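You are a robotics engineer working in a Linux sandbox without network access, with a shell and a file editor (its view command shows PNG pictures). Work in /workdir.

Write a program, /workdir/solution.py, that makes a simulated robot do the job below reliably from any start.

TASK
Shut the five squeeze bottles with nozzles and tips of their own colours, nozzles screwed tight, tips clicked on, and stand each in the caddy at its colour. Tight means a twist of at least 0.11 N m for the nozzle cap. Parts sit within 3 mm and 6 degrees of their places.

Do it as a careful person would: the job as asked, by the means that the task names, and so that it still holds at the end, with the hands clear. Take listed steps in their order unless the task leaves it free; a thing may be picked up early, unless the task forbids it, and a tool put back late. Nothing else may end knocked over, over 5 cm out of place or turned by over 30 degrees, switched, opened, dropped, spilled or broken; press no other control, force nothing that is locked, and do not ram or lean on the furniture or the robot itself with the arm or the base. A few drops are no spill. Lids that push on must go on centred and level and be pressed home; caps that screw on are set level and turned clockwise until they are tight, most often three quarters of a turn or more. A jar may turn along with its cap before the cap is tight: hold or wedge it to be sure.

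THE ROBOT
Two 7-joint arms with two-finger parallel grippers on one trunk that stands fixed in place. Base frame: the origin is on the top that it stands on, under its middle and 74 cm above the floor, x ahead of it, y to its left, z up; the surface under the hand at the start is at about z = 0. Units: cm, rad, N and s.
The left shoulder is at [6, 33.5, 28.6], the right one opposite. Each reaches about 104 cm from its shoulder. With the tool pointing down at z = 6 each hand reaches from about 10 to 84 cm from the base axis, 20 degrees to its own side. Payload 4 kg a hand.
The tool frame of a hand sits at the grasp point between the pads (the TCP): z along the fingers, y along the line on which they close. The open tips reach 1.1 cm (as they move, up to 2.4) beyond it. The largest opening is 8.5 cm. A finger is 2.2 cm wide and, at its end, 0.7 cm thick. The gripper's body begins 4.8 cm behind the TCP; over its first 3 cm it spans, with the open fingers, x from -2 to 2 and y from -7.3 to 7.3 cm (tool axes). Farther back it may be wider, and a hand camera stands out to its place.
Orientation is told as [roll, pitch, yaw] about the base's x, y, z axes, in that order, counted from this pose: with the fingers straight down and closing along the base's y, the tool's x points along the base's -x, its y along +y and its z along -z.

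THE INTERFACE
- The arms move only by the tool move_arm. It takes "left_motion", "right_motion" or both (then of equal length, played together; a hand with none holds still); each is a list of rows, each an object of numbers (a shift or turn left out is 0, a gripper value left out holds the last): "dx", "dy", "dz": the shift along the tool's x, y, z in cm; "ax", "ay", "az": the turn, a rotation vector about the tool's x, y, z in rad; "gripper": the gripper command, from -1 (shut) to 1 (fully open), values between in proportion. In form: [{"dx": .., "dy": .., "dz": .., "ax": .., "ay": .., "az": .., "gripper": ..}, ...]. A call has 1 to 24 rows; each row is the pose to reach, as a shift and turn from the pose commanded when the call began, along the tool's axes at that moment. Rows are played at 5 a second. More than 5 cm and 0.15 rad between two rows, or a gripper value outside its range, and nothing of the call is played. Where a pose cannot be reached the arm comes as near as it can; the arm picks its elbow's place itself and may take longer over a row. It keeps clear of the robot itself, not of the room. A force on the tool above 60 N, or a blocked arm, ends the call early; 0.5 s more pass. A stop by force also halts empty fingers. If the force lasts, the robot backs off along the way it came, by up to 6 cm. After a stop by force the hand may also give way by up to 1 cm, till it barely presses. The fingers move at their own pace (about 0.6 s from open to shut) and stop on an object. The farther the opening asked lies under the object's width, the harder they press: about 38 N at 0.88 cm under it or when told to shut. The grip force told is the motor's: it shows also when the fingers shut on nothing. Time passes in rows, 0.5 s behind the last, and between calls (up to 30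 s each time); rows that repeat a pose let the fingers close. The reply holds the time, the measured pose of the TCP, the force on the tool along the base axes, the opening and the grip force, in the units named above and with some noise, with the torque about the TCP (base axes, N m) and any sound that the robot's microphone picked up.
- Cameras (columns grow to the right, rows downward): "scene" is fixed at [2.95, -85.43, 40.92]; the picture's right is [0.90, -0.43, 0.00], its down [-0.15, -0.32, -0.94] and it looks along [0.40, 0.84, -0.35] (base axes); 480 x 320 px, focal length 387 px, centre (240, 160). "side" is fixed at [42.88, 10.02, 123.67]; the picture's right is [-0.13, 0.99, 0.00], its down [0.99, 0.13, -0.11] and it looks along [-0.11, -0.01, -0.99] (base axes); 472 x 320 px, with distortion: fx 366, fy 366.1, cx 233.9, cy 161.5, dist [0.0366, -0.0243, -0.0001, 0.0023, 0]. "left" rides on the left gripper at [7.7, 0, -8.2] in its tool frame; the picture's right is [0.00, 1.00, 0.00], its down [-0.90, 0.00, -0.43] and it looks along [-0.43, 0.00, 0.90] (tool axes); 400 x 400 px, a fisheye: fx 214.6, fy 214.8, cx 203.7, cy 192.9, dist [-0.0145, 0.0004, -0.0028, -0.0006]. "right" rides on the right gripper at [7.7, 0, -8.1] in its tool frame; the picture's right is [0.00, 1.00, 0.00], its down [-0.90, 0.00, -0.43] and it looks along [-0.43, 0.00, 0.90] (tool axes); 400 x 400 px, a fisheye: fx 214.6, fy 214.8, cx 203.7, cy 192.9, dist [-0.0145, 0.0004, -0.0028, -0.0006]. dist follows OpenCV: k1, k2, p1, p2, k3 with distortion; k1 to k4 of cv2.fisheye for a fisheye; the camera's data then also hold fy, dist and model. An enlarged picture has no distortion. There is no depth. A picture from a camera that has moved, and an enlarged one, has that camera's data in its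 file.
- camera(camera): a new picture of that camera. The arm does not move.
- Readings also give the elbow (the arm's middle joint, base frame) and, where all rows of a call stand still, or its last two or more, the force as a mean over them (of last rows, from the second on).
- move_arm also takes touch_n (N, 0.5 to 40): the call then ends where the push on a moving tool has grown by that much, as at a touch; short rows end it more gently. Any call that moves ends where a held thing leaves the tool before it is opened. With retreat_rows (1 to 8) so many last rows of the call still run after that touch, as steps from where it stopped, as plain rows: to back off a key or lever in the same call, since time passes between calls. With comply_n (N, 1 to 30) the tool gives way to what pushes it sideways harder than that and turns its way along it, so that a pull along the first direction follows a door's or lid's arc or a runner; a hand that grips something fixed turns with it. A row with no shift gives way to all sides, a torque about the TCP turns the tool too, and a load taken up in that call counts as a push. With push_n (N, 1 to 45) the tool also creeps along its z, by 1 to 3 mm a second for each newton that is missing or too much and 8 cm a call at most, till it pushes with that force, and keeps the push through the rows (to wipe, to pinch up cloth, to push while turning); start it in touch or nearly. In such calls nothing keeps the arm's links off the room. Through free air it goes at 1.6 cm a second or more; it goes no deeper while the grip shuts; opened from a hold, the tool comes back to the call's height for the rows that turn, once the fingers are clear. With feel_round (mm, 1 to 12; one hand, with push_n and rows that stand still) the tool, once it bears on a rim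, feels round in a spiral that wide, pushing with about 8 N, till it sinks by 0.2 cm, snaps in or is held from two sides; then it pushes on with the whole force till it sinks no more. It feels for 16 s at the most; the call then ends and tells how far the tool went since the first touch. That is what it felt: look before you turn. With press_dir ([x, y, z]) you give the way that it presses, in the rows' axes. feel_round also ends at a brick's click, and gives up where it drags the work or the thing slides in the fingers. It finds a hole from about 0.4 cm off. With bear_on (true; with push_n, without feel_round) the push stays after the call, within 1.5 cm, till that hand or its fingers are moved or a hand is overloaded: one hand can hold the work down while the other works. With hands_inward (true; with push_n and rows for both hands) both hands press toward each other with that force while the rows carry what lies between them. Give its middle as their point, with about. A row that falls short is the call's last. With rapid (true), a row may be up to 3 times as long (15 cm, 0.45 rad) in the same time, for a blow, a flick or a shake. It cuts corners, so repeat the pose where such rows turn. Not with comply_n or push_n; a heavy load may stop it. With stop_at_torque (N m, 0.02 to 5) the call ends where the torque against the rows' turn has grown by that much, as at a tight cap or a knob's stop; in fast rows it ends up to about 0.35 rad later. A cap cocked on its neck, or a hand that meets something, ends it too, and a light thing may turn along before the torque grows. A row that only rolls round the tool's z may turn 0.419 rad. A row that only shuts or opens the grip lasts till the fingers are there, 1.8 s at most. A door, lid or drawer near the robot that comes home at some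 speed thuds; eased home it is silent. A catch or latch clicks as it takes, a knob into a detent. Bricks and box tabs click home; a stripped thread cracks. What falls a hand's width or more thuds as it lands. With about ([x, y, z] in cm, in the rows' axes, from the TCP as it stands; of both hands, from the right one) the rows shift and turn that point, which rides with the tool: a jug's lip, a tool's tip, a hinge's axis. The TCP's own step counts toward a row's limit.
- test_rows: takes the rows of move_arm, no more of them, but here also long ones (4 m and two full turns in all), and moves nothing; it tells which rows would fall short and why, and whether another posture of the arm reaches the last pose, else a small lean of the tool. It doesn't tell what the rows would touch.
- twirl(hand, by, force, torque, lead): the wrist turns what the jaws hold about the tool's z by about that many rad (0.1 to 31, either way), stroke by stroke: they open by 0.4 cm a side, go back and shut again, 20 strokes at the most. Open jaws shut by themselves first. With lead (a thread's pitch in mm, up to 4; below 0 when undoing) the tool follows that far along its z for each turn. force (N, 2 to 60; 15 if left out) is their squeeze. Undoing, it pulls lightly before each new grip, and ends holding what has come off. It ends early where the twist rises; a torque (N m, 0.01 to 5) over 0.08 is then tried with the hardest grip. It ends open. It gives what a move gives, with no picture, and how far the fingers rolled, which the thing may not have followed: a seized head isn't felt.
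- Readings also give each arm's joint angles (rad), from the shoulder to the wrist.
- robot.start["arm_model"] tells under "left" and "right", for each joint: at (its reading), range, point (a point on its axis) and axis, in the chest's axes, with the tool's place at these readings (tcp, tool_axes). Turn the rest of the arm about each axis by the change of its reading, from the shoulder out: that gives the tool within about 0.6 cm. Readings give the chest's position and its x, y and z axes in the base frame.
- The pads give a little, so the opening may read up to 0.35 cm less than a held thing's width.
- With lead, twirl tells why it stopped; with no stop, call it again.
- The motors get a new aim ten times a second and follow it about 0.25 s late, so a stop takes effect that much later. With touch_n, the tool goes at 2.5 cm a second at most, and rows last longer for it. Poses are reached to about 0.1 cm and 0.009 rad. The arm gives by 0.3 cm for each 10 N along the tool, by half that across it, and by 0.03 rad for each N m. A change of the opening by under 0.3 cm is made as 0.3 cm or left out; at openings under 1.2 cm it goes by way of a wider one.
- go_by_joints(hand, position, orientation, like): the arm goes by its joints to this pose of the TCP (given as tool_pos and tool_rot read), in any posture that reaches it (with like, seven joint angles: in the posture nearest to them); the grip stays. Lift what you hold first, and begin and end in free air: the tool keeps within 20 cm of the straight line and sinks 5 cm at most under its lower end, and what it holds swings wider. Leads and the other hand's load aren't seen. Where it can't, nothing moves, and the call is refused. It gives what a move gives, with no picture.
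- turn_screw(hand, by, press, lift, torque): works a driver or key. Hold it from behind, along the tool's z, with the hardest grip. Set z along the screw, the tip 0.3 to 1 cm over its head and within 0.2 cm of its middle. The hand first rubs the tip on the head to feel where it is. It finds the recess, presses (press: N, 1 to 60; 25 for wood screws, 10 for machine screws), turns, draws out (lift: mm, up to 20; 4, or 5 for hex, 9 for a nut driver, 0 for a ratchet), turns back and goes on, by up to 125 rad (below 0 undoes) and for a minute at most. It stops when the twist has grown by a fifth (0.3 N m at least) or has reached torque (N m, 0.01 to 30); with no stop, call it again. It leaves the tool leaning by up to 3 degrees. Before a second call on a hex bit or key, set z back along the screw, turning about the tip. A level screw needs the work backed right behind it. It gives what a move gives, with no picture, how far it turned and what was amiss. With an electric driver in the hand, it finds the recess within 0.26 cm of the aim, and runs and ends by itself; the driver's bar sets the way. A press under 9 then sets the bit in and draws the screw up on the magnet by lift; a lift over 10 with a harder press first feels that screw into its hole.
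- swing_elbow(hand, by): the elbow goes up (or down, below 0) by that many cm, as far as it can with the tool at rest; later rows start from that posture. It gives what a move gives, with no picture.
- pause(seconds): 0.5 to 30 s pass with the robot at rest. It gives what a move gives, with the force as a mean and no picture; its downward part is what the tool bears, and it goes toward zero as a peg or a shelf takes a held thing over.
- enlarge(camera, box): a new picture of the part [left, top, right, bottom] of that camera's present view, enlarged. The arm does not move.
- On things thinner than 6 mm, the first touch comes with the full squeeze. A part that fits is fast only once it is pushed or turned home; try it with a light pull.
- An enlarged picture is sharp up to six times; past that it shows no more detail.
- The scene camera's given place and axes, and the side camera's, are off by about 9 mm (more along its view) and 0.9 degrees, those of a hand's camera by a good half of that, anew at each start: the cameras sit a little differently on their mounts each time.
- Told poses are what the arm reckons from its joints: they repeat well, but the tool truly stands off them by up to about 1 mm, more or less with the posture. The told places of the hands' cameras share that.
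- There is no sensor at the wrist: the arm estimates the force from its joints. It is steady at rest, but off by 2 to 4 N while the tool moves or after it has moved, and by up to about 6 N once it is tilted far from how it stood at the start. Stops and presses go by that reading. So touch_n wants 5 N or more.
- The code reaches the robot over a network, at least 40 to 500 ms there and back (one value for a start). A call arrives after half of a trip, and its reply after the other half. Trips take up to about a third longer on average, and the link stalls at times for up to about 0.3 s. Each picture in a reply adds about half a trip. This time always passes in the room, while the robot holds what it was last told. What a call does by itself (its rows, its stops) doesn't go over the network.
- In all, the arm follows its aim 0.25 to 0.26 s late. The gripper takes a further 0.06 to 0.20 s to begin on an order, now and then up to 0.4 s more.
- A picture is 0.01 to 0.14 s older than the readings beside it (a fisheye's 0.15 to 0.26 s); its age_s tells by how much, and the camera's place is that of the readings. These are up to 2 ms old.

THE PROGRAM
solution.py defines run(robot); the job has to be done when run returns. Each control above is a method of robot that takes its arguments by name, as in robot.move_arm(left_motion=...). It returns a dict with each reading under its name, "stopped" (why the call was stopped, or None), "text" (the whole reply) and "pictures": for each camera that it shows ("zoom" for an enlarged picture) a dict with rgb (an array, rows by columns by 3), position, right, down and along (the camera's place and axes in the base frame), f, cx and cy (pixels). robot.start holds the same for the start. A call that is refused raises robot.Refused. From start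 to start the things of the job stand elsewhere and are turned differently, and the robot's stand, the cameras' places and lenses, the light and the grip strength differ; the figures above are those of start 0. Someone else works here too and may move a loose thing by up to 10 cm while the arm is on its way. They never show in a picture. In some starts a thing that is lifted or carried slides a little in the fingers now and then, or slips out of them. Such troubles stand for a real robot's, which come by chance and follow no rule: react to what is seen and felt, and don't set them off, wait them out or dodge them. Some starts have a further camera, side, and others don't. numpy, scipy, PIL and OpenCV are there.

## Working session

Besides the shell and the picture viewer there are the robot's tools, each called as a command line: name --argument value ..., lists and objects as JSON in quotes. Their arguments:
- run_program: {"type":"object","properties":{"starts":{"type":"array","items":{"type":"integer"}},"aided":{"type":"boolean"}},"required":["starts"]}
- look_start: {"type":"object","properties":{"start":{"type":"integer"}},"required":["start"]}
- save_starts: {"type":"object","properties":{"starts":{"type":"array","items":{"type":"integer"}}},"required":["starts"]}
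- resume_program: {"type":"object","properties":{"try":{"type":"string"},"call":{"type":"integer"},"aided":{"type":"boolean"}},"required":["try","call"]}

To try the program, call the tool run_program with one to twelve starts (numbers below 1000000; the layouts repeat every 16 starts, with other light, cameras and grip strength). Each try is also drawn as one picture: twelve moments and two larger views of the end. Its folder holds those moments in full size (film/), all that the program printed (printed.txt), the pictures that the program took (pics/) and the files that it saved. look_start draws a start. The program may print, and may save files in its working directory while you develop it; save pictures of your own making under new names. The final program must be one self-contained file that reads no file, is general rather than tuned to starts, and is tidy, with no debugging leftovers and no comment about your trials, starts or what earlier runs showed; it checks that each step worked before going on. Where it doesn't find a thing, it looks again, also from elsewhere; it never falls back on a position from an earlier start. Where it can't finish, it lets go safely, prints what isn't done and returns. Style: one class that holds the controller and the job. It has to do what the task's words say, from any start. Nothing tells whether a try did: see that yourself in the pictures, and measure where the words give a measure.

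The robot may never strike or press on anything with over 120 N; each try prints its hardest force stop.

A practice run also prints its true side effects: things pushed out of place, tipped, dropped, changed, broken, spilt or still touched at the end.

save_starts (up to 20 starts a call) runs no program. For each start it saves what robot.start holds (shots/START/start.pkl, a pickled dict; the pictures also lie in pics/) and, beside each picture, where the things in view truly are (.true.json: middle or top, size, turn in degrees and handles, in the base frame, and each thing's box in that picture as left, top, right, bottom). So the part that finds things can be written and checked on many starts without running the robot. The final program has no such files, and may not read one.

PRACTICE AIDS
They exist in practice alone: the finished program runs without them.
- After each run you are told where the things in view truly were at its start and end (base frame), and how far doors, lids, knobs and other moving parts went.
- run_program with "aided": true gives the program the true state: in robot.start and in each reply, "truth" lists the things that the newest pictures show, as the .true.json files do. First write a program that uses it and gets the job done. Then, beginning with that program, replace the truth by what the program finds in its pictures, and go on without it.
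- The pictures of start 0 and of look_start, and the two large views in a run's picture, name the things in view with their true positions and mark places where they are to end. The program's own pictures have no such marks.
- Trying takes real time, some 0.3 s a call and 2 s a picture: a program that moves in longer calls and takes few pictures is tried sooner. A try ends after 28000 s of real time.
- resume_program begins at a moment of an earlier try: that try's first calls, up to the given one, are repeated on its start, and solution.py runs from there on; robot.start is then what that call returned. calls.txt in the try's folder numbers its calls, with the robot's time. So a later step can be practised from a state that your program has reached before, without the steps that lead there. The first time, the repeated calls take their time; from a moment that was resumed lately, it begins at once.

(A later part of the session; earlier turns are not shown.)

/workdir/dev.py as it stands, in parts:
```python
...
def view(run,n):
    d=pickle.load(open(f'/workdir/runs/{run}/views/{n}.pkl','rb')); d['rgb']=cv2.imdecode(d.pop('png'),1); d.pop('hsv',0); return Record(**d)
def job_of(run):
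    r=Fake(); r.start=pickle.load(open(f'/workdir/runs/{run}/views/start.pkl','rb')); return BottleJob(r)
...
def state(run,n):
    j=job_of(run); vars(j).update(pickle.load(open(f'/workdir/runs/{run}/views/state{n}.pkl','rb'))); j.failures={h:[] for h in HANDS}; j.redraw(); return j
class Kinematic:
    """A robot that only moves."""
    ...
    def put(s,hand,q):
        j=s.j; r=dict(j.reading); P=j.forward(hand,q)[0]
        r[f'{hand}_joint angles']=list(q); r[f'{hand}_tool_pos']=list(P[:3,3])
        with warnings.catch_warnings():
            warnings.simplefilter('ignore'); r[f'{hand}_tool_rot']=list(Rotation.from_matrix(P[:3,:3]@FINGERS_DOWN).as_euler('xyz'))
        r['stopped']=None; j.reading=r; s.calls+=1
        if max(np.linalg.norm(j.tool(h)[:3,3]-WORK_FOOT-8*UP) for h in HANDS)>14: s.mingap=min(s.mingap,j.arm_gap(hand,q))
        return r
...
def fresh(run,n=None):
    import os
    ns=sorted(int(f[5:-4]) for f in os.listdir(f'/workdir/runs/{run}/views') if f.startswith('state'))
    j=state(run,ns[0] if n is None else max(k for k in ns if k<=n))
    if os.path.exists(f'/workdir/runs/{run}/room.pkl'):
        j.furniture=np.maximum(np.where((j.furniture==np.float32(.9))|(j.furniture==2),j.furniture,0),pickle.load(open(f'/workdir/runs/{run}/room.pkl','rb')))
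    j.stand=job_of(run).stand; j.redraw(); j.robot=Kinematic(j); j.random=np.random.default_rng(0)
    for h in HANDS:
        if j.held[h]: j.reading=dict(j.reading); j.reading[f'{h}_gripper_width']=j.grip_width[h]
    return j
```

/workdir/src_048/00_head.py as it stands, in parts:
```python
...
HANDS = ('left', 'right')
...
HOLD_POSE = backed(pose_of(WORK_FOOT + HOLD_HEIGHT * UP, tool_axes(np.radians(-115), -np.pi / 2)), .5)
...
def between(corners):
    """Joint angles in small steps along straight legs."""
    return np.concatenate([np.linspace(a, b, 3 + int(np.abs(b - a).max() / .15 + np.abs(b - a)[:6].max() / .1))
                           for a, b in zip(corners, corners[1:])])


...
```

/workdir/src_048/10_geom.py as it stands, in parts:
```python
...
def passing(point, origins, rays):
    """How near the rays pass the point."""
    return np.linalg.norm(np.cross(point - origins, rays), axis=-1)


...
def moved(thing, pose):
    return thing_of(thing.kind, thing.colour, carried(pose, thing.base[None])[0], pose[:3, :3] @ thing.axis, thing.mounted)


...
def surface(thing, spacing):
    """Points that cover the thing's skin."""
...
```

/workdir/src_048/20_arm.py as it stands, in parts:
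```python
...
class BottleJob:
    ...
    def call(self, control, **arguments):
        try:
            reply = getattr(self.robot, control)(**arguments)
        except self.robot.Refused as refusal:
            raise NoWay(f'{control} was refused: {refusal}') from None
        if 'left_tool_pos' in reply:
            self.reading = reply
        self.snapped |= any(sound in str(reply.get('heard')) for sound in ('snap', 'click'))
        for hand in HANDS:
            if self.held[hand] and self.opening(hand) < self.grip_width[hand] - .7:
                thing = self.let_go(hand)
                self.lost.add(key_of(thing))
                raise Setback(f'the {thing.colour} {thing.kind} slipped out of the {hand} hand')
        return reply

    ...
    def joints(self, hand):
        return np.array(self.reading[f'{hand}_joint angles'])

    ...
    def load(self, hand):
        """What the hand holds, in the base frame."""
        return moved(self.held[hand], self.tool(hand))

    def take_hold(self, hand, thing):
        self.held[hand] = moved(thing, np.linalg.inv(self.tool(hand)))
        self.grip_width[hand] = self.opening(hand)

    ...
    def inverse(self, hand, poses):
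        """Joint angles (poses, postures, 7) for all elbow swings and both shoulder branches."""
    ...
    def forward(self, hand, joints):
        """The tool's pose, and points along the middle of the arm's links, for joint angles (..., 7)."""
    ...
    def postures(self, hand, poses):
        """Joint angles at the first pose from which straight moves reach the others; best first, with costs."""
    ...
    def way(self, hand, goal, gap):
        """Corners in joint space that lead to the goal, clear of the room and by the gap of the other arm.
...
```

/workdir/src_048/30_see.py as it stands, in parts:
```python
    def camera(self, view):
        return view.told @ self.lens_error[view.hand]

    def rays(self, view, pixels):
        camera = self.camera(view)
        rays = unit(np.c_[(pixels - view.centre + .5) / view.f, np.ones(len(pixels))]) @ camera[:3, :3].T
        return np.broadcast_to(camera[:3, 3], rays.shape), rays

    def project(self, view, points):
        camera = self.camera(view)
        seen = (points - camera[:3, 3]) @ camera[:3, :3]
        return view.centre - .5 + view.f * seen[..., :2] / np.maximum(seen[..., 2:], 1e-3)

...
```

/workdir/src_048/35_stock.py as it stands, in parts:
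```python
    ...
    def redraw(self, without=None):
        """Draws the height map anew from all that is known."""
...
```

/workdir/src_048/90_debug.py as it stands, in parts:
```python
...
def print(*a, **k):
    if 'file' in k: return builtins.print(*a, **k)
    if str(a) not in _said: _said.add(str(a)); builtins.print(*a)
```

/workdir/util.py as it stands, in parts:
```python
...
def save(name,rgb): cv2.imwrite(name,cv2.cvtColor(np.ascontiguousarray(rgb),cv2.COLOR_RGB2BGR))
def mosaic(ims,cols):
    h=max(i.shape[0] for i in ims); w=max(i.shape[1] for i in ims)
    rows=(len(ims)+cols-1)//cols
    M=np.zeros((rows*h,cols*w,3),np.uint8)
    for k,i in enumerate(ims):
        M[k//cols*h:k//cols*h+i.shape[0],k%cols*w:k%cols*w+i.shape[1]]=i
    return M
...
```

```bash
cd /workdir && export OMP_NUM_THREADS=1 OPENBLAS_NUM_THREADS=1 && grep -c refused runs/048_start3056/log.txt; sed -n '868,884p;935,957p;980,1000p' runs/048_start3056/calls.txt | tr '\n' ';'; echo; for r in runs/033_* runs/037_* runs/048_*; do n=$(grep -c "^#.*slipped" $r/log.txt); [ $n -gt 0 ] && echo $r $n $(grep "^#.*slipped" $r/log.txt | sed -E 's/ !! the / /; s/ slipped out of the / /; s/ hand/;/' | tr '\n' ' '); done; python - <<'E'
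from raw import *
run='048_start3056'
ims=[view(run,n).rgb for n in (161,167,170,171,176,177)]
save('v/a.png',mosaic([cv2.resize(i,(420,420)) for i in ims],3))
E
```

```text
6
868 1307.1 s enlarge;869 1308.7 s move_arm;870 1312.1 s move_arm;871 1313.4 s move_arm;872 1314.5 s move_arm;873 1315.5 s pause;874 1315.6 s enlarge;875 1317.4 s move_arm;876 1319.0 s go_by_joints;877 1320.2 s move_arm;878 1323.0 s go_by_joints;879 1325.4 s go_by_joints;880 1326.2 s move_arm;881 1329.9 s go_by_joints;882 1330.7 s move_arm;883 1331.7 s pause;884 1331.8 s enlarge;935 1403.1 s move_arm;936 1404.2 s pause;937 1404.2 s enlarge;938 1406.2 s move_arm;939 1407.2 s pause;940 1407.3 s enlarge;941 1409.0 s move_arm;942 1412.4 s move_arm;943 1414.3 s move_arm;944 1415.3 s move_arm;945 1416.4 s pause;946 1416.4 s enlarge;947 1417.9 s move_arm;948 1426.0 s go_by_joints;949 1429.8 s go_by_joints;950 1431.0 s move_arm;951 1432.1 s move_arm;952 1433.3 s move_arm;953 1436.2 s go_by_joints;954 1436.9 s move_arm;955 1441.0 s go_by_joints;956 1441.8 s move_arm;957 1442.8 s pause;980 1472.3 s pause;981 1472.4 s enlarge;982 1474.0 s move_arm;983 1475.0 s pause;984 1475.1 s enlarge;985 1476.6 s move_arm;986 1480.0 s move_arm;987 1481.3 s move_arm;988 1482.3 s move_arm;989 1483.4 s pause;990 1483.5 s enlarge;991 1486.5 s go_by_joints;992 1487.3 s move_arm;993 1493.4 s go_by_joints;994 1494.6 s move_arm;995 1495.8 s move_arm;996 1497.3 s move_arm;997 1502.5 s go_by_joints;998 1503.2 s move_arm;999 1504.3 s pause;1000 1504.3 s enlarge;
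runs/033_start0 2 #227 teal nozzle right; #558 purple bottle left;
runs/033_start1 2 #247 teal tip right; #1478 pink bottle right;
runs/033_start13 2 #1043 pink bottle right; #1220 yellow bottle left;
runs/033_start3 2 #875 purple bottle right; #947 pink bottle left;
runs/033_start4 3 #348 pink bottle right; #569 pink tip right; #1276 purple bottle left;
runs/037_start14 4 #504 orange tip right; #939 purple bottle right; #1009 purple bottle left; #1401 yellow nozzle right;
runs/037_start15 4 #354 teal bottle right; #494 orange bottle left; #1043 pink bottle right; #1433 yellow nozzle right;
runs/037_start30 2 #368 orange bottle right; #989 purple bottle left;
runs/037_start31 3 #678 orange bottle left; #1278 yellow bottle right; #1322 yellow bottle right;
runs/037_start41 1 #1036 orange nozzle right;
runs/048_start2005 2 #617 orange tip right; #940 purple bottle right;
runs/048_start3031 1 #325 teal bottle right;
runs/048_start3056 3 #882 purple bottle right; #955 purple bottle left; #999 purple bottle left;
runs/048_start3073 3 #581 purple tip right; #716 purple bottle right; #828 orange nozzle right;
runs/048_start3081 2 #499 teal tip right; #600 teal tip right;
```

View /workdir/v/a.png

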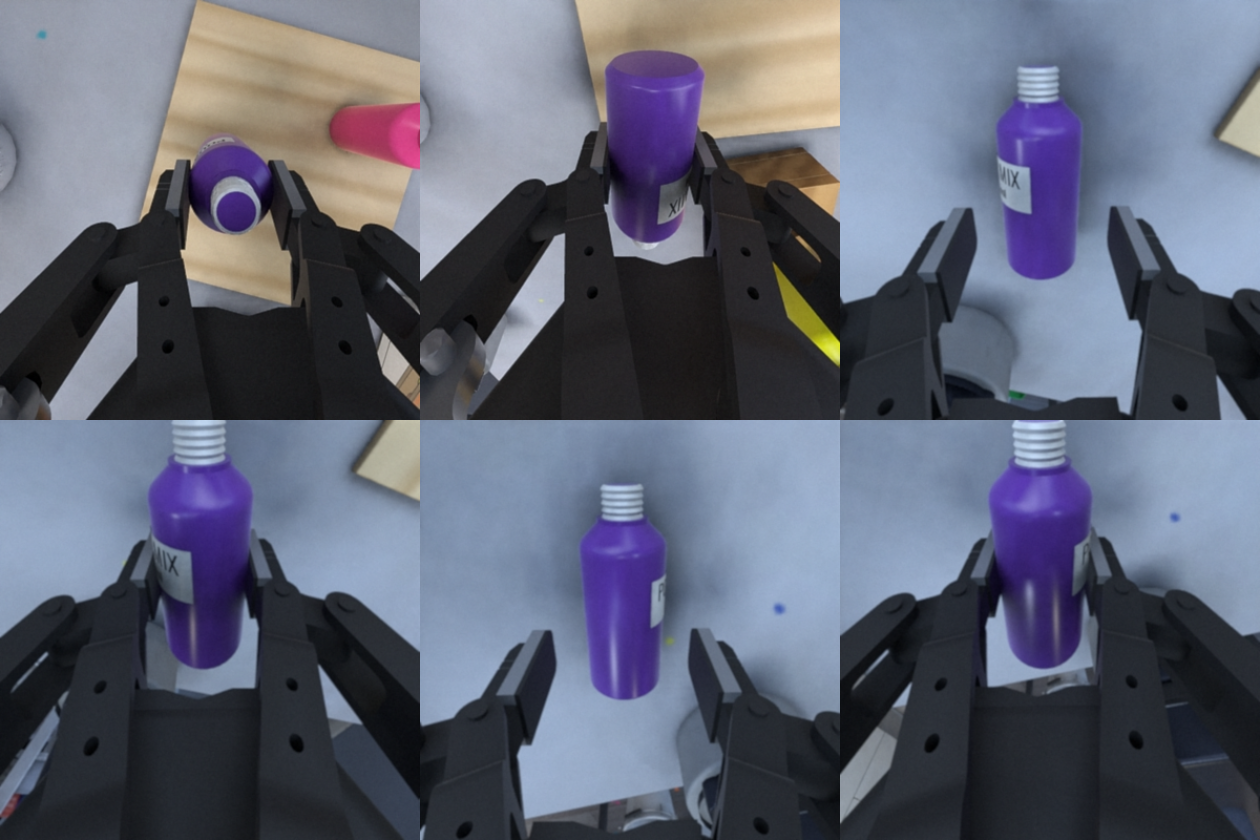

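```bash
cd /workdir && export OMP_NUM_THREADS=1 OPENBLAS_NUM_THREADS=1 && ls runs/048_start3056/views | grep state | tr '\n' ' ' && cat > t65.py <<'E'
from raw import *
run='048_start3056'
for st,vn in ((935,171),(982,177)):
    j=state(run,st); j.stand=job_of(run).stand; v=view(run,vn); j.robot=Kinematic(j)
    for h,(T,op) in zip(HANDS,v.hands):
        q=j.postures(h,[T])[0]
        q=q[0] if len(q) else j.inverse(h,T[None])[0][6]
        j.robot.put(h,q); j.reading[f'{h}_gripper_width']=op; print(h,T[:3,3],q)
    j.things.pop(('bottle','purple')); j.redraw(); j.take_hold('left',v.held['left'])
    goal=j.postures('left',[HOLD_POSE])[0][0]
    w=j.way('left',goal,-np.inf); path=between([j.joints('left'),*w,goal]); print(len(w))
    for q in path[::2]:
        T=j.forward('left',q)[0]; S=surface(moved(j.held['left'],T),.5); k=np.argmin(np.hypot(*S[:,:2].T))
        print(T[:3,3],T[:3,0],'bottle nearest mast %.1f at'%np.hypot(*S[k,:2]),S[k],'low %.1f'%S[:,2].min())
E
python t65.py
```

```text
state1001.pkl state1016.pkl state103.pkl state1041.pkl state1083.pkl state1118.pkl state1178.pkl state1205.pkl state1237.pkl state1264.pkl state1278.pkl state132.pkl state1455.pkl state1572.pkl state161.pkl state1701.pkl state1830.pkl state220.pkl state257.pkl state284.pkl state298.pkl state330.pkl state387.pkl state423.pkl state484.pkl state513.pkl state547.pkl state576.pkl state589.pkl state624.pkl state666.pkl state701.pkl state760.pkl state792.pkl state818.pkl state832.pkl state864.pkl state882.pkl state907.pkl state935.pkl state957.pkl state982.pkl left [17.76 -1.22  6.52] [ 0.82  0.59 -0.58  2.12  0.58  0.59 -2.19]
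right [ 22.   -31.98  32.  ] [ 0.76 -0.42  0.39  2.09  0.16  1.44  0.75]
2
[17.76 -1.22  6.52] [ 0.93  0.38 -0.  ] bottle nearest mast 12.7 at [12.63 -1.26  6.19] low 4.0
[17.9  -1.31  9.01] [ 0.93  0.38 -0.  ] bottle nearest mast 12.8 at [12.77 -1.35  8.67] low 6.5
[17.76 -1.22 11.52] [ 0.93  0.38 -0.  ] bottle nearest mast 12.7 at [12.63 -1.26 11.19] low 9.0
[17.49 -0.81 11.21] [ 0.95  0.32 -0.03] bottle nearest mast 12.4 at [12.36 -0.58 10.56] low 8.6
[16.89 -0.08 10.68] [ 0.97  0.22 -0.09] bottle nearest mast 11.8 at [11.77  0.58  9.9 ] low 7.9
[16.24  0.5  10.28] [ 0.98  0.11 -0.16] bottle nearest mast 11.2 at [11.14  0.81  8.9 ] low 7.3
[15.55  0.94 10.02] [ 0.97  0.   -0.23] bottle nearest mast 10.4 at [10.4   0.51  8.86] low 6.8
[14.86  1.22  9.88] [ 0.95 -0.11 -0.3 ] bottle nearest mast 9.7 at [9.65 0.58 9.47] low 6.5
[14.19  1.35  9.88] [ 0.91 -0.22 -0.36] bottle nearest mast 9.0 at [ 8.95  1.   10.09] low 6.3
[13.55  1.32 10.  ] [ 0.86 -0.32 -0.4 ] bottle nearest mast 8.5 at [ 8.32  1.6  10.47] low 6.2
[12.99  1.15 10.24] [ 0.79 -0.43 -0.43] bottle nearest mast 8.1 at [ 7.89  1.72 10.97] low 6.3
[12.51  0.83 10.6 ] [ 0.72 -0.53 -0.44] bottle nearest mast 7.8 at [ 7.56  1.8  11.75] low 6.7
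[12.15  0.37 11.07] [ 0.66 -0.63 -0.42] bottle nearest mast 7.6 at [ 7.33  1.95 12.16] low 7.2
[11.92 -0.21 11.64] [ 0.59 -0.71 -0.38] bottle nearest mast 7.5 at [ 7.26  1.93 12.55] low 8.1
[11.85 -0.89 12.31] [ 0.53 -0.79 -0.32] bottle nearest mast 7.6 at [ 7.39  1.57 13.33] low 8.9
[11.95 -1.67 13.06] [ 0.47 -0.85 -0.23] bottle nearest mast 7.7 at [ 7.65  1.18 13.69] low 10.0
[12.25 -2.52 13.89] [ 0.43 -0.89 -0.12] bottle nearest mast 8.1 at [ 8.08  0.61 14.04] low 11.2
[12.75 -3.41 14.78] [ 0.4  -0.92  0.  ] bottle nearest mast 8.7 at [ 8.69 -0.15 14.39] low 12.4
[13.46 -4.34 15.72] [ 0.38 -0.92  0.14] bottle nearest mast 9.6 at [ 9.5  -1.02 15.18] low 12.8
[14.4  -5.26 16.7 ] [ 0.36 -0.89  0.28] bottle nearest mast 10.7 at [10.48 -2.04 15.53] low 13.2
[15.57 -6.16 17.71] [ 0.35 -0.84  0.41] bottle nearest mast 12.1 at [11.74 -2.97 16.3 ] low 13.7
[16.97 -7.01 18.73] [ 0.34 -0.77  0.55] bottle nearest mast 13.8 at [13.16 -4.15 16.68] low 14.3
[18.6  -7.78 19.76] [ 0.32 -0.67  0.67] bottle nearest mast 15.7 at [14.91 -5.05 17.39] low 15.0
[20.45 -8.46 20.77] [ 0.3  -0.56  0.78] bottle nearest mast 17.9 at [16.96 -5.88 18.02] low 15.8
[22.51 -9.   21.75] [ 0.26 -0.43  0.86] bottle nearest mast 20.4 at [19.13 -7.01 18.44] low 16.6
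[24.78 -9.39 22.7 ] [ 0.21 -0.3   0.93] bottle nearest mast 23.0 at [21.73 -7.66 18.99] low 17.5
[27.23 -9.6  23.59] [ 0.14 -0.17  0.98] bottle nearest mast 25.9 at [24.43 -8.57 19.45] low 18.5
[29.85 -9.62 24.42] [ 0.05 -0.05  1.  ] bottle nearest mast 29.0 at [27.4  -9.35 19.93] low 19.5
[31.21 -9.55 24.8 ] [0. 0. 1.] bottle nearest mast 30.5 at [29.07 -9.31 20.19] low 20.0
[31.21 -9.55 24.8 ] [0. 0. 1.] bottle nearest mast 30.5 at [29.07 -9.31 20.19] low 20.0
left [14.97  4.22  6.46] [-2.56 -0.64  2.18  2.3   0.93  0.66 -1.92]
right [ 14.47 -12.98  30.58] [-0.28  0.53 -2.12  1.99  0.41  1.55  2.75]
7
[14.97  4.22  6.46] [ 0.95 -0.32 -0.  ] bottle nearest mast 10.6 at [9.79 3.99 6.14] low 4.0
[14.97  4.22  6.46] [ 0.95 -0.32 -0.  ] bottle nearest mast 10.6 at [9.79 3.99 6.14] low 4.0
[16.54  1.74  6.79] [ 0.95 -0.31  0.01] bottle nearest mast 11.4 at [11.36  1.41  6.41] low 4.3
[20.39 -2.81  7.72] [ 0.96 -0.27  0.05] bottle nearest mast 15.6 at [15.27 -3.12  8.02] low 5.0
[25.16 -6.69  8.98] [ 0.97 -0.23  0.09] bottle nearest mast 21.1 at [20.39 -5.42 10.02] low 6.1
[30.74 -9.75 10.53] [ 0.97 -0.18  0.14] bottle nearest mast 27.2 at [26.05 -7.93 11.03] low 7.5
[ 37.   -11.82  12.34] [ 0.97 -0.13  0.19] bottle nearest mast 33.8 at [32.29 -9.96 12.3 ] low 9.0
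[ 40.34 -12.46  13.33] [ 0.97 -0.1   0.22] bottle nearest mast 37.2 at [ 35.58 -10.75  13.15] low 9.9
[ 39.07 -14.17  19.16] [ 0.93 -0.19  0.33] bottle nearest mast 36.5 at [ 34.26 -12.7   18.89] low 15.3
[ 37.11 -15.53  24.61] [ 0.86 -0.27  0.44] bottle nearest mast 35.3 at [ 32.37 -13.96  23.84] low 20.4
[ 34.51 -16.57  29.56] [ 0.76 -0.35  0.54] bottle nearest mast 33.4 at [ 30.12 -14.48  28.18] low 25.0
[ 31.33 -17.33  33.88] [ 0.64 -0.42  0.64] bottle nearest mast 31.1 at [ 27.25 -15.07  31.94] low 29.0
[ 29.56 -17.62  35.77] [ 0.57 -0.45  0.68] bottle nearest mast 29.9 at [ 25.8  -15.07  33.57] low 30.8
[ 27.76 -21.21  38.28] [ 0.62 -0.42  0.66] bottle nearest mast 30.3 at [ 23.97 -18.57  36.23] low 33.4
[ 25.91 -24.42  40.78] [ 0.68 -0.4   0.62] bottle nearest mast 31.0 at [ 22.12 -21.67  38.9 ] low 36.0
[ 24.09 -27.25  43.23] [ 0.73 -0.38  0.57] bottle nearest mast 31.7 at [ 20.32 -24.37  41.53] low 38.6
[ 22.38 -29.75  45.6 ] [ 0.78 -0.38  0.5 ] bottle nearest mast 32.6 at [ 18.65 -26.74  44.05] low 41.2
[ 20.85 -31.96  47.84] [ 0.83 -0.38  0.42] bottle nearest mast 33.5 at [ 17.16 -28.81  46.43] low 43.8
[ 19.52 -33.91  49.91] [ 0.86 -0.39  0.32] bottle nearest mast 34.5 at [ 15.89 -30.66  48.61] low 46.2
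[ 13.75 -32.52  52.  ] [ 0.79 -0.47  0.39] bottle nearest mast 30.8 at [ 10.37 -28.98  50.77] low 48.1
[  2.4  -28.41  54.89] [ 0.6  -0.61  0.51] bottle nearest mast 24.3 at [  0.25 -24.27  53.25] low 50.5
[ -8.25 -22.75  55.91] [ 0.37 -0.7   0.61] bottle nearest mast 20.4 at [ -8.66 -18.48  53.4 ] low 51.2
[-17.72 -15.84  55.06] [ 0.1  -0.73  0.68] bottle nearest mast 20.4 at [-16.55 -11.95  52.17] low 50.1
[-25.57  -8.08  52.44] [-0.18 -0.69  0.7 ] bottle nearest mast 23.5 at [-22.96  -5.05  49.42] low 47.4
[-31.48   0.13  48.28] [-0.45 -0.6   0.66] bottle nearest mast 27.8 at [-27.76   1.98  45.42] low 43.3
[-35.22   8.34  42.91] [-0.68 -0.46  0.57] bottle nearest mast 32.1 at [-30.78   8.95  40.51] low 38.2
[-36.68  16.13  36.74] [-0.86 -0.28  0.43] bottle nearest mast 35.5 at [-31.9   15.58  35.04] low 32.5
[-35.91  23.15  30.24] [-0.97 -0.09  0.25] bottle nearest mast 37.8 at [-31.03  21.64  29.19] low 26.7
[-36.53  28.32  29.09] [-0.98  0.04  0.22] bottle nearest mast 41.3 at [-31.86  26.2   28.19] low 25.7
[-35.89  38.64  26.88] [-0.94  0.29  0.16] bottle nearest mast 47.6 at [-31.88  35.4   26.24] low 23.7
[-32.81  48.45  24.82] [-0.84  0.52  0.11] bottle nearest mast 53.4 at [-29.73  44.3   24.39] low 21.8
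[-27.5   57.21  22.97] [-0.68  0.73  0.08] bottle nearest mast 58.3 at [-25.55  52.43  22.69] low 20.1
[-20.28  64.46  21.41] [-0.48  0.88  0.06] bottle nearest mast 62.5 at [-19.59  59.35  21.21] low 18.6
[-11.57  69.8   20.18] [-0.24  0.97  0.06] bottle nearest mast 65.8 at [-11.72  64.75  20.75] low 17.4
[-1.87 72.98 19.35] [0.01 1.   0.08] bottle nearest mast 68.1 at [-1.2  68.06 20.33] low 16.5
[ 8.28 73.86 18.95] [0.25 0.96 0.11] bottle nearest mast 69.3 at [ 8.49 68.75 19.3 ] low 16.0
[18.34 72.44 19.04] [0.47 0.87 0.16] bottle nearest mast 69.6 at [17.63 67.32 18.8 ] low 15.9
[27.79 68.84 19.62] [0.64 0.73 0.22] bottle nearest mast 69.1 at [25.99 64.01 19.08] low 16.2
[36.15 63.3  20.71] [0.77 0.57 0.3 ] bottle nearest mast 67.8 at [33.42 58.96 19.81] low 17.0
[43.02 56.15 22.31] [0.84 0.39 0.38] bottle nearest mast 65.7 at [39.58 52.46 21.  ] low 18.3
[48.12 47.79 24.42] [0.85 0.21 0.48] bottle nearest mast 62.9 at [43.96 45.05 22.97] low 20.1
[51.24 38.7  27.  ] [0.82 0.06 0.57] bottle nearest mast 59.5 at [47.07 36.43 25.02] low 22.4
[52.29 29.35 30.01] [ 0.75 -0.07  0.66] bottle nearest mast 55.5 at [47.86 28.05 27.82] low 25.2
[51.33 20.23 33.42] [ 0.65 -0.16  0.75] bottle nearest mast 50.9 at [47.02 19.51 30.74] low 28.4
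[50.72 17.05 34.61] [ 0.59 -0.2   0.78] bottle nearest mast 49.4 at [46.51 16.61 31.71] low 29.5
[48.8  10.92 37.09] [ 0.47 -0.24  0.85] bottle nearest mast 46.2 at [44.88 10.94 33.77] low 31.9
[46.02  5.22 39.72] [ 0.35 -0.25  0.9 ] bottle nearest mast 42.9 at [42.49  5.57 36.01] low 34.4
[42.49  0.1  42.47] [ 0.23 -0.21  0.95] bottle nearest mast 39.4 at [39.38  0.62 38.41] low 37.2
[38.33 -4.34 45.33] [ 0.12 -0.15  0.98] bottle nearest mast 35.8 at [35.65 -3.82 40.98] low 40.2
[33.67 -8.02 48.29] [ 0.03 -0.06  1.  ] bottle nearest mast 32.3 at [31.38 -7.63 43.71] low 43.3
[31.21 -9.55 49.8 ] [-0.  0.  1.] bottle nearest mast 30.5 at [29.09 -9.28 53.28] low 45.0
[32.84 -9.48 45.44] [0.   0.02 1.  ] bottle nearest mast 32.1 at [30.69 -9.25 48.91] low 40.6
[33.7  -9.54 40.63] [0.   0.03 1.  ] bottle nearest mast 32.9 at [31.57 -9.26 44.1 ] low 35.8
[33.73 -9.64 35.49] [0.   0.03 1.  ] bottle nearest mast 33.0 at [31.61 -9.33 38.96] low 30.6
[32.9  -9.68 30.16] [0.   0.02 1.  ] bottle nearest mast 32.2 at [30.79 -9.36 33.64] low 25.3
[31.21 -9.55 24.8 ] [0. 0. 1.] bottle nearest mast 30.5 at [29.09 -9.28 28.28] low 20.0
```

```bash
cd /workdir && export OMP_NUM_THREADS=1 OPENBLAS_NUM_THREADS=1 && python - <<'E'
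from raw import *
run='048_start3056'
j=state(run,1016); ims=[]
for n in (6,13,14,173,174,179):
    v=view(run,n); im=v.rgb.copy()
    for z,col in ((0,(255,0,0)),(6,(0,255,0)),(12,(0,0,255)),(18,(255,255,0)),(24,(255,0,255))):
        P=np.array([(6.6*np.cos(a),6.6*np.sin(a),z) for a in np.linspace(0,6.28,200)])
        cam=j.camera(v); ok=((P-cam[:3,3])@cam[:3,2])>2
        for p in j.project(v,P[ok]).astype(int): cv2.circle(im,tuple(map(int,p)),1,col,-1)
    ims.append(cv2.resize(im,(560,560),interpolation=cv2.INTER_AREA))
save('v/a.png',mosaic(ims,3))
E
grep -h " way " runs/03[37]_*/log.txt runs/048_*/log.txt | awk '{print $3,$7}' | sort | uniq -c
```

```text
     20 left 3
     15 left 4
      3 left 5
      4 left 6
      3 left 7
      1 right 10
      1 right 11
     16 right 3
     17 right 4
     16 right 5
     26 right 6
     17 right 7
      6 right 8
      2 right 9
      4 right None
```

View /workdir/v/a.png

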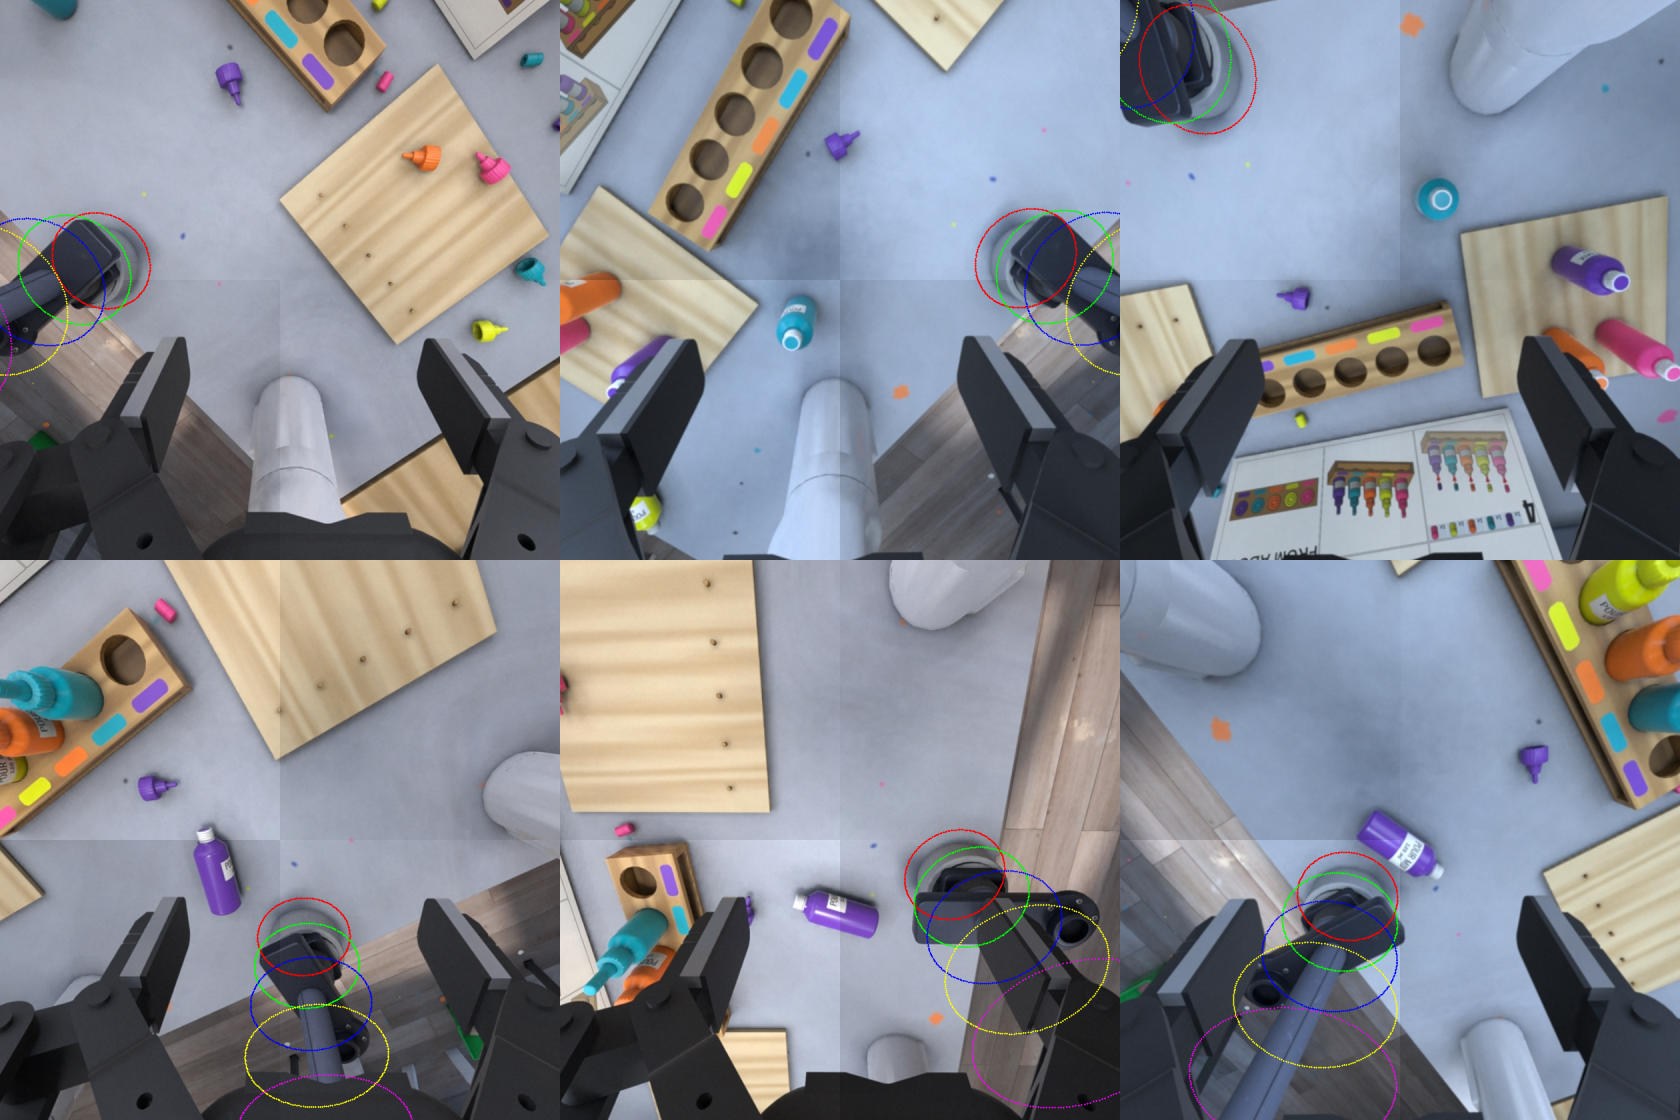

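```bash
cd /workdir && export OMP_NUM_THREADS=1 OPENBLAS_NUM_THREADS=1 && python - <<'E'
from raw import *
run='048_start3056'
j=state(run,1016); ims=[]
for n in (6,13,173,174,179,14):
    v=view(run,n); c=j.project(v,np.array([[2,0,8.]]))[0].astype(int)
    x0,y0=np.clip(c-110,0,840-220); im=v.rgb[y0:y0+220,x0:x0+220]
    im=np.uint8(255*(im/255.)**.55); im=cv2.resize(im,(550,550),interpolation=cv2.INTER_CUBIC)
    print(n,x0,y0); ims.append(im)
save('v/a.png',mosaic(ims,3))
E
```

```text
6 3 287
13 620 282
173 340 502
174 490 413
179 238 441
14 0 0
```

View /workdir/v/a.png

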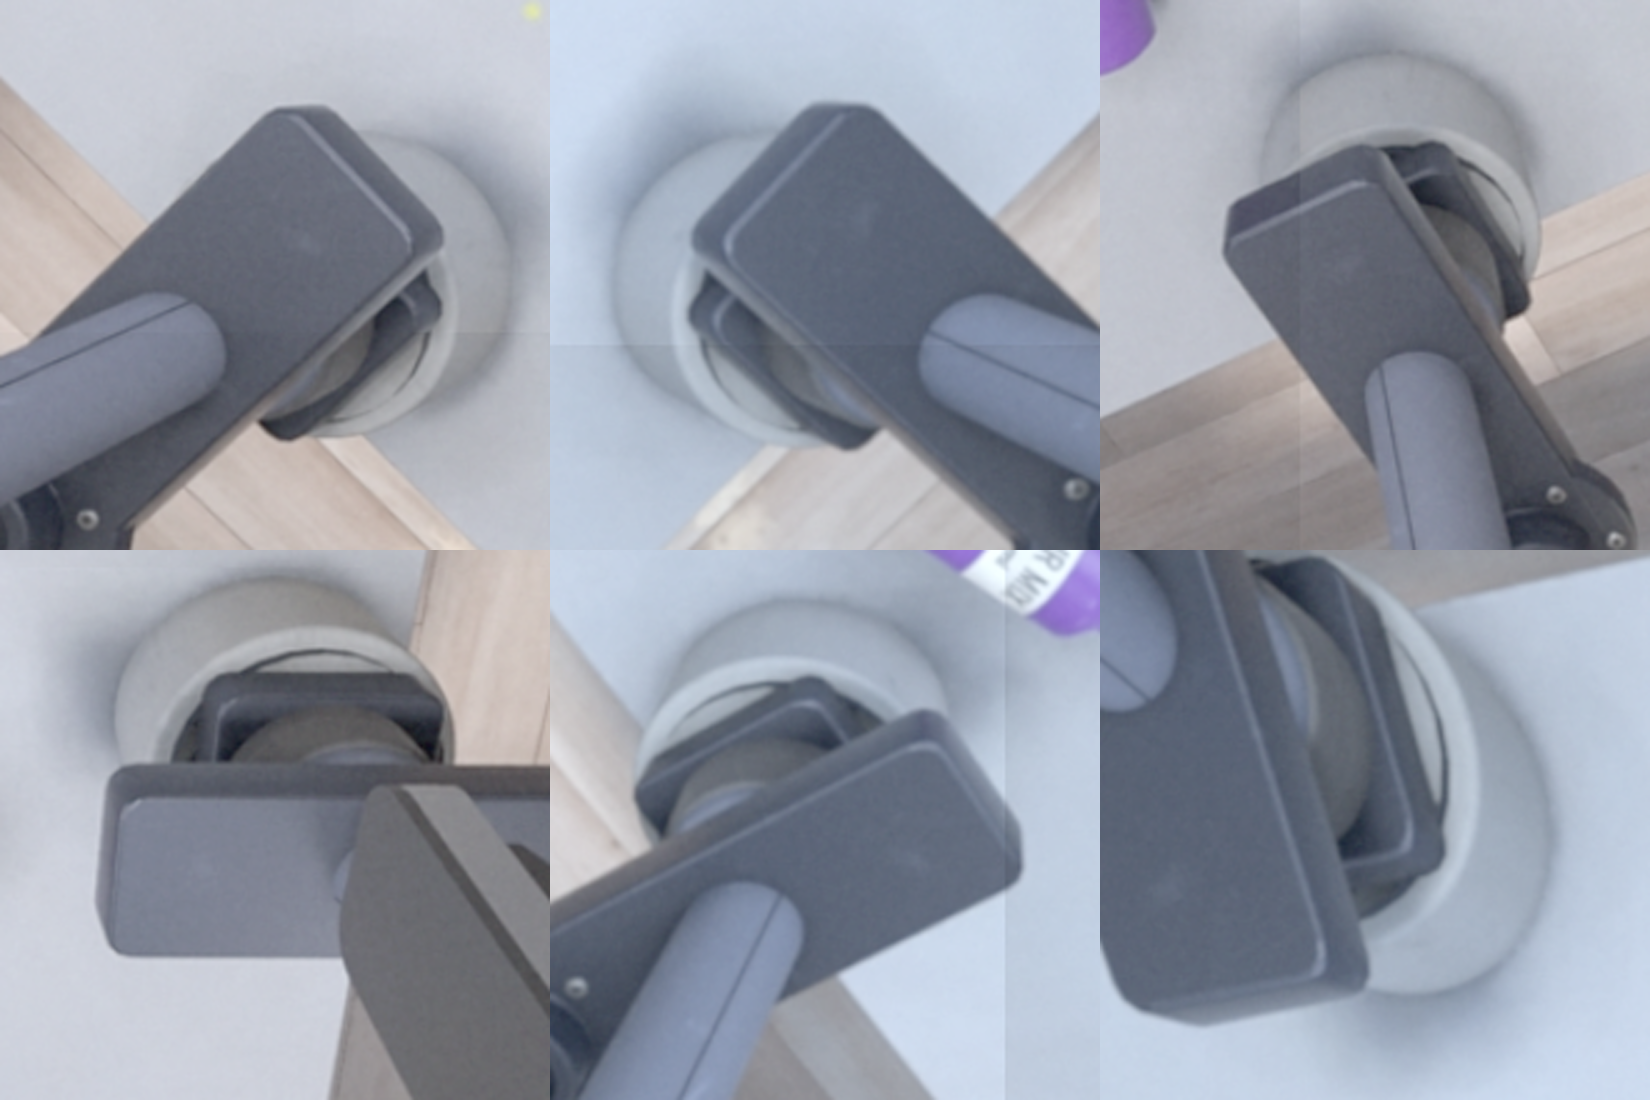

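```bash
cd /workdir && export OMP_NUM_THREADS=1 OPENBLAS_NUM_THREADS=1 && python - <<'E'
from raw import *
run='048_start3056'
j=state(run,1016)
D={6:((3,287),[(288,113),(412,245)]),13:((620,282),[(300,113),(175,250)]),173:((340,502),[(132,243),(272,181)]),174:((490,413),[(122,255),(122,400)]),179:((238,441),[(375,187),(465,315)])}
R={n:j.rays(view(run,n),np.array(o)+np.array(p)/2.5) for n,(o,p) in D.items()}
best=[]
for ch in itertools.product((0,1),repeat=5):
    O=np.array([R[n][0][c] for n,c in zip(D,ch)]); d=np.array([R[n][1][c] for n,c in zip(D,ch)])
    A=np.eye(3)-d[:,:,None]*d[:,None]; p=np.linalg.solve(A.sum(0),np.einsum('nij,nj->i',A,O)); best.append((passing(p,O,d).max(),p))
for e,p in sorted(best,key=lambda b:b[0])[:3]: print('%.2f'%e,p,np.hypot(*p[:2]))
print(j.robot.start['chest position'], j.shoulder)
import glob
print(np.array([pickle.load(open(f,'rb'))['chest position'] for f in glob.glob('runs/048_*/views/start.pkl')]))
E
```

```text
0.22 [ 6.92  2.28 10.51] 7.291158001926783
0.28 [ 7.02 -2.3  10.54] 7.3875421656204745
0.93 [ 8.77  0.1  14.32] 8.766021210423556
[0.0, 0.01, 28.58] {'left': array([ 6.  , 33.01, 28.58]), 'right': array([  6.  , -32.99,  28.58])}
[[ 0.01 -0.01 28.58]
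 [-0.01 -0.01 28.59]
 [ 0.    0.01 28.58]
 [-0.01 -0.02 28.58]
 [-0.02 -0.01 28.57]
 [ 0.01 -0.01 28.58]
 [ 0.02 -0.01 28.59]
 [ 0.01  0.01 28.59]
 [-0.02  0.   28.56]
 [-0.01  0.01 28.58]
 [ 0.02  0.01 28.59]
 [ 0.01 -0.03 28.57]]
```

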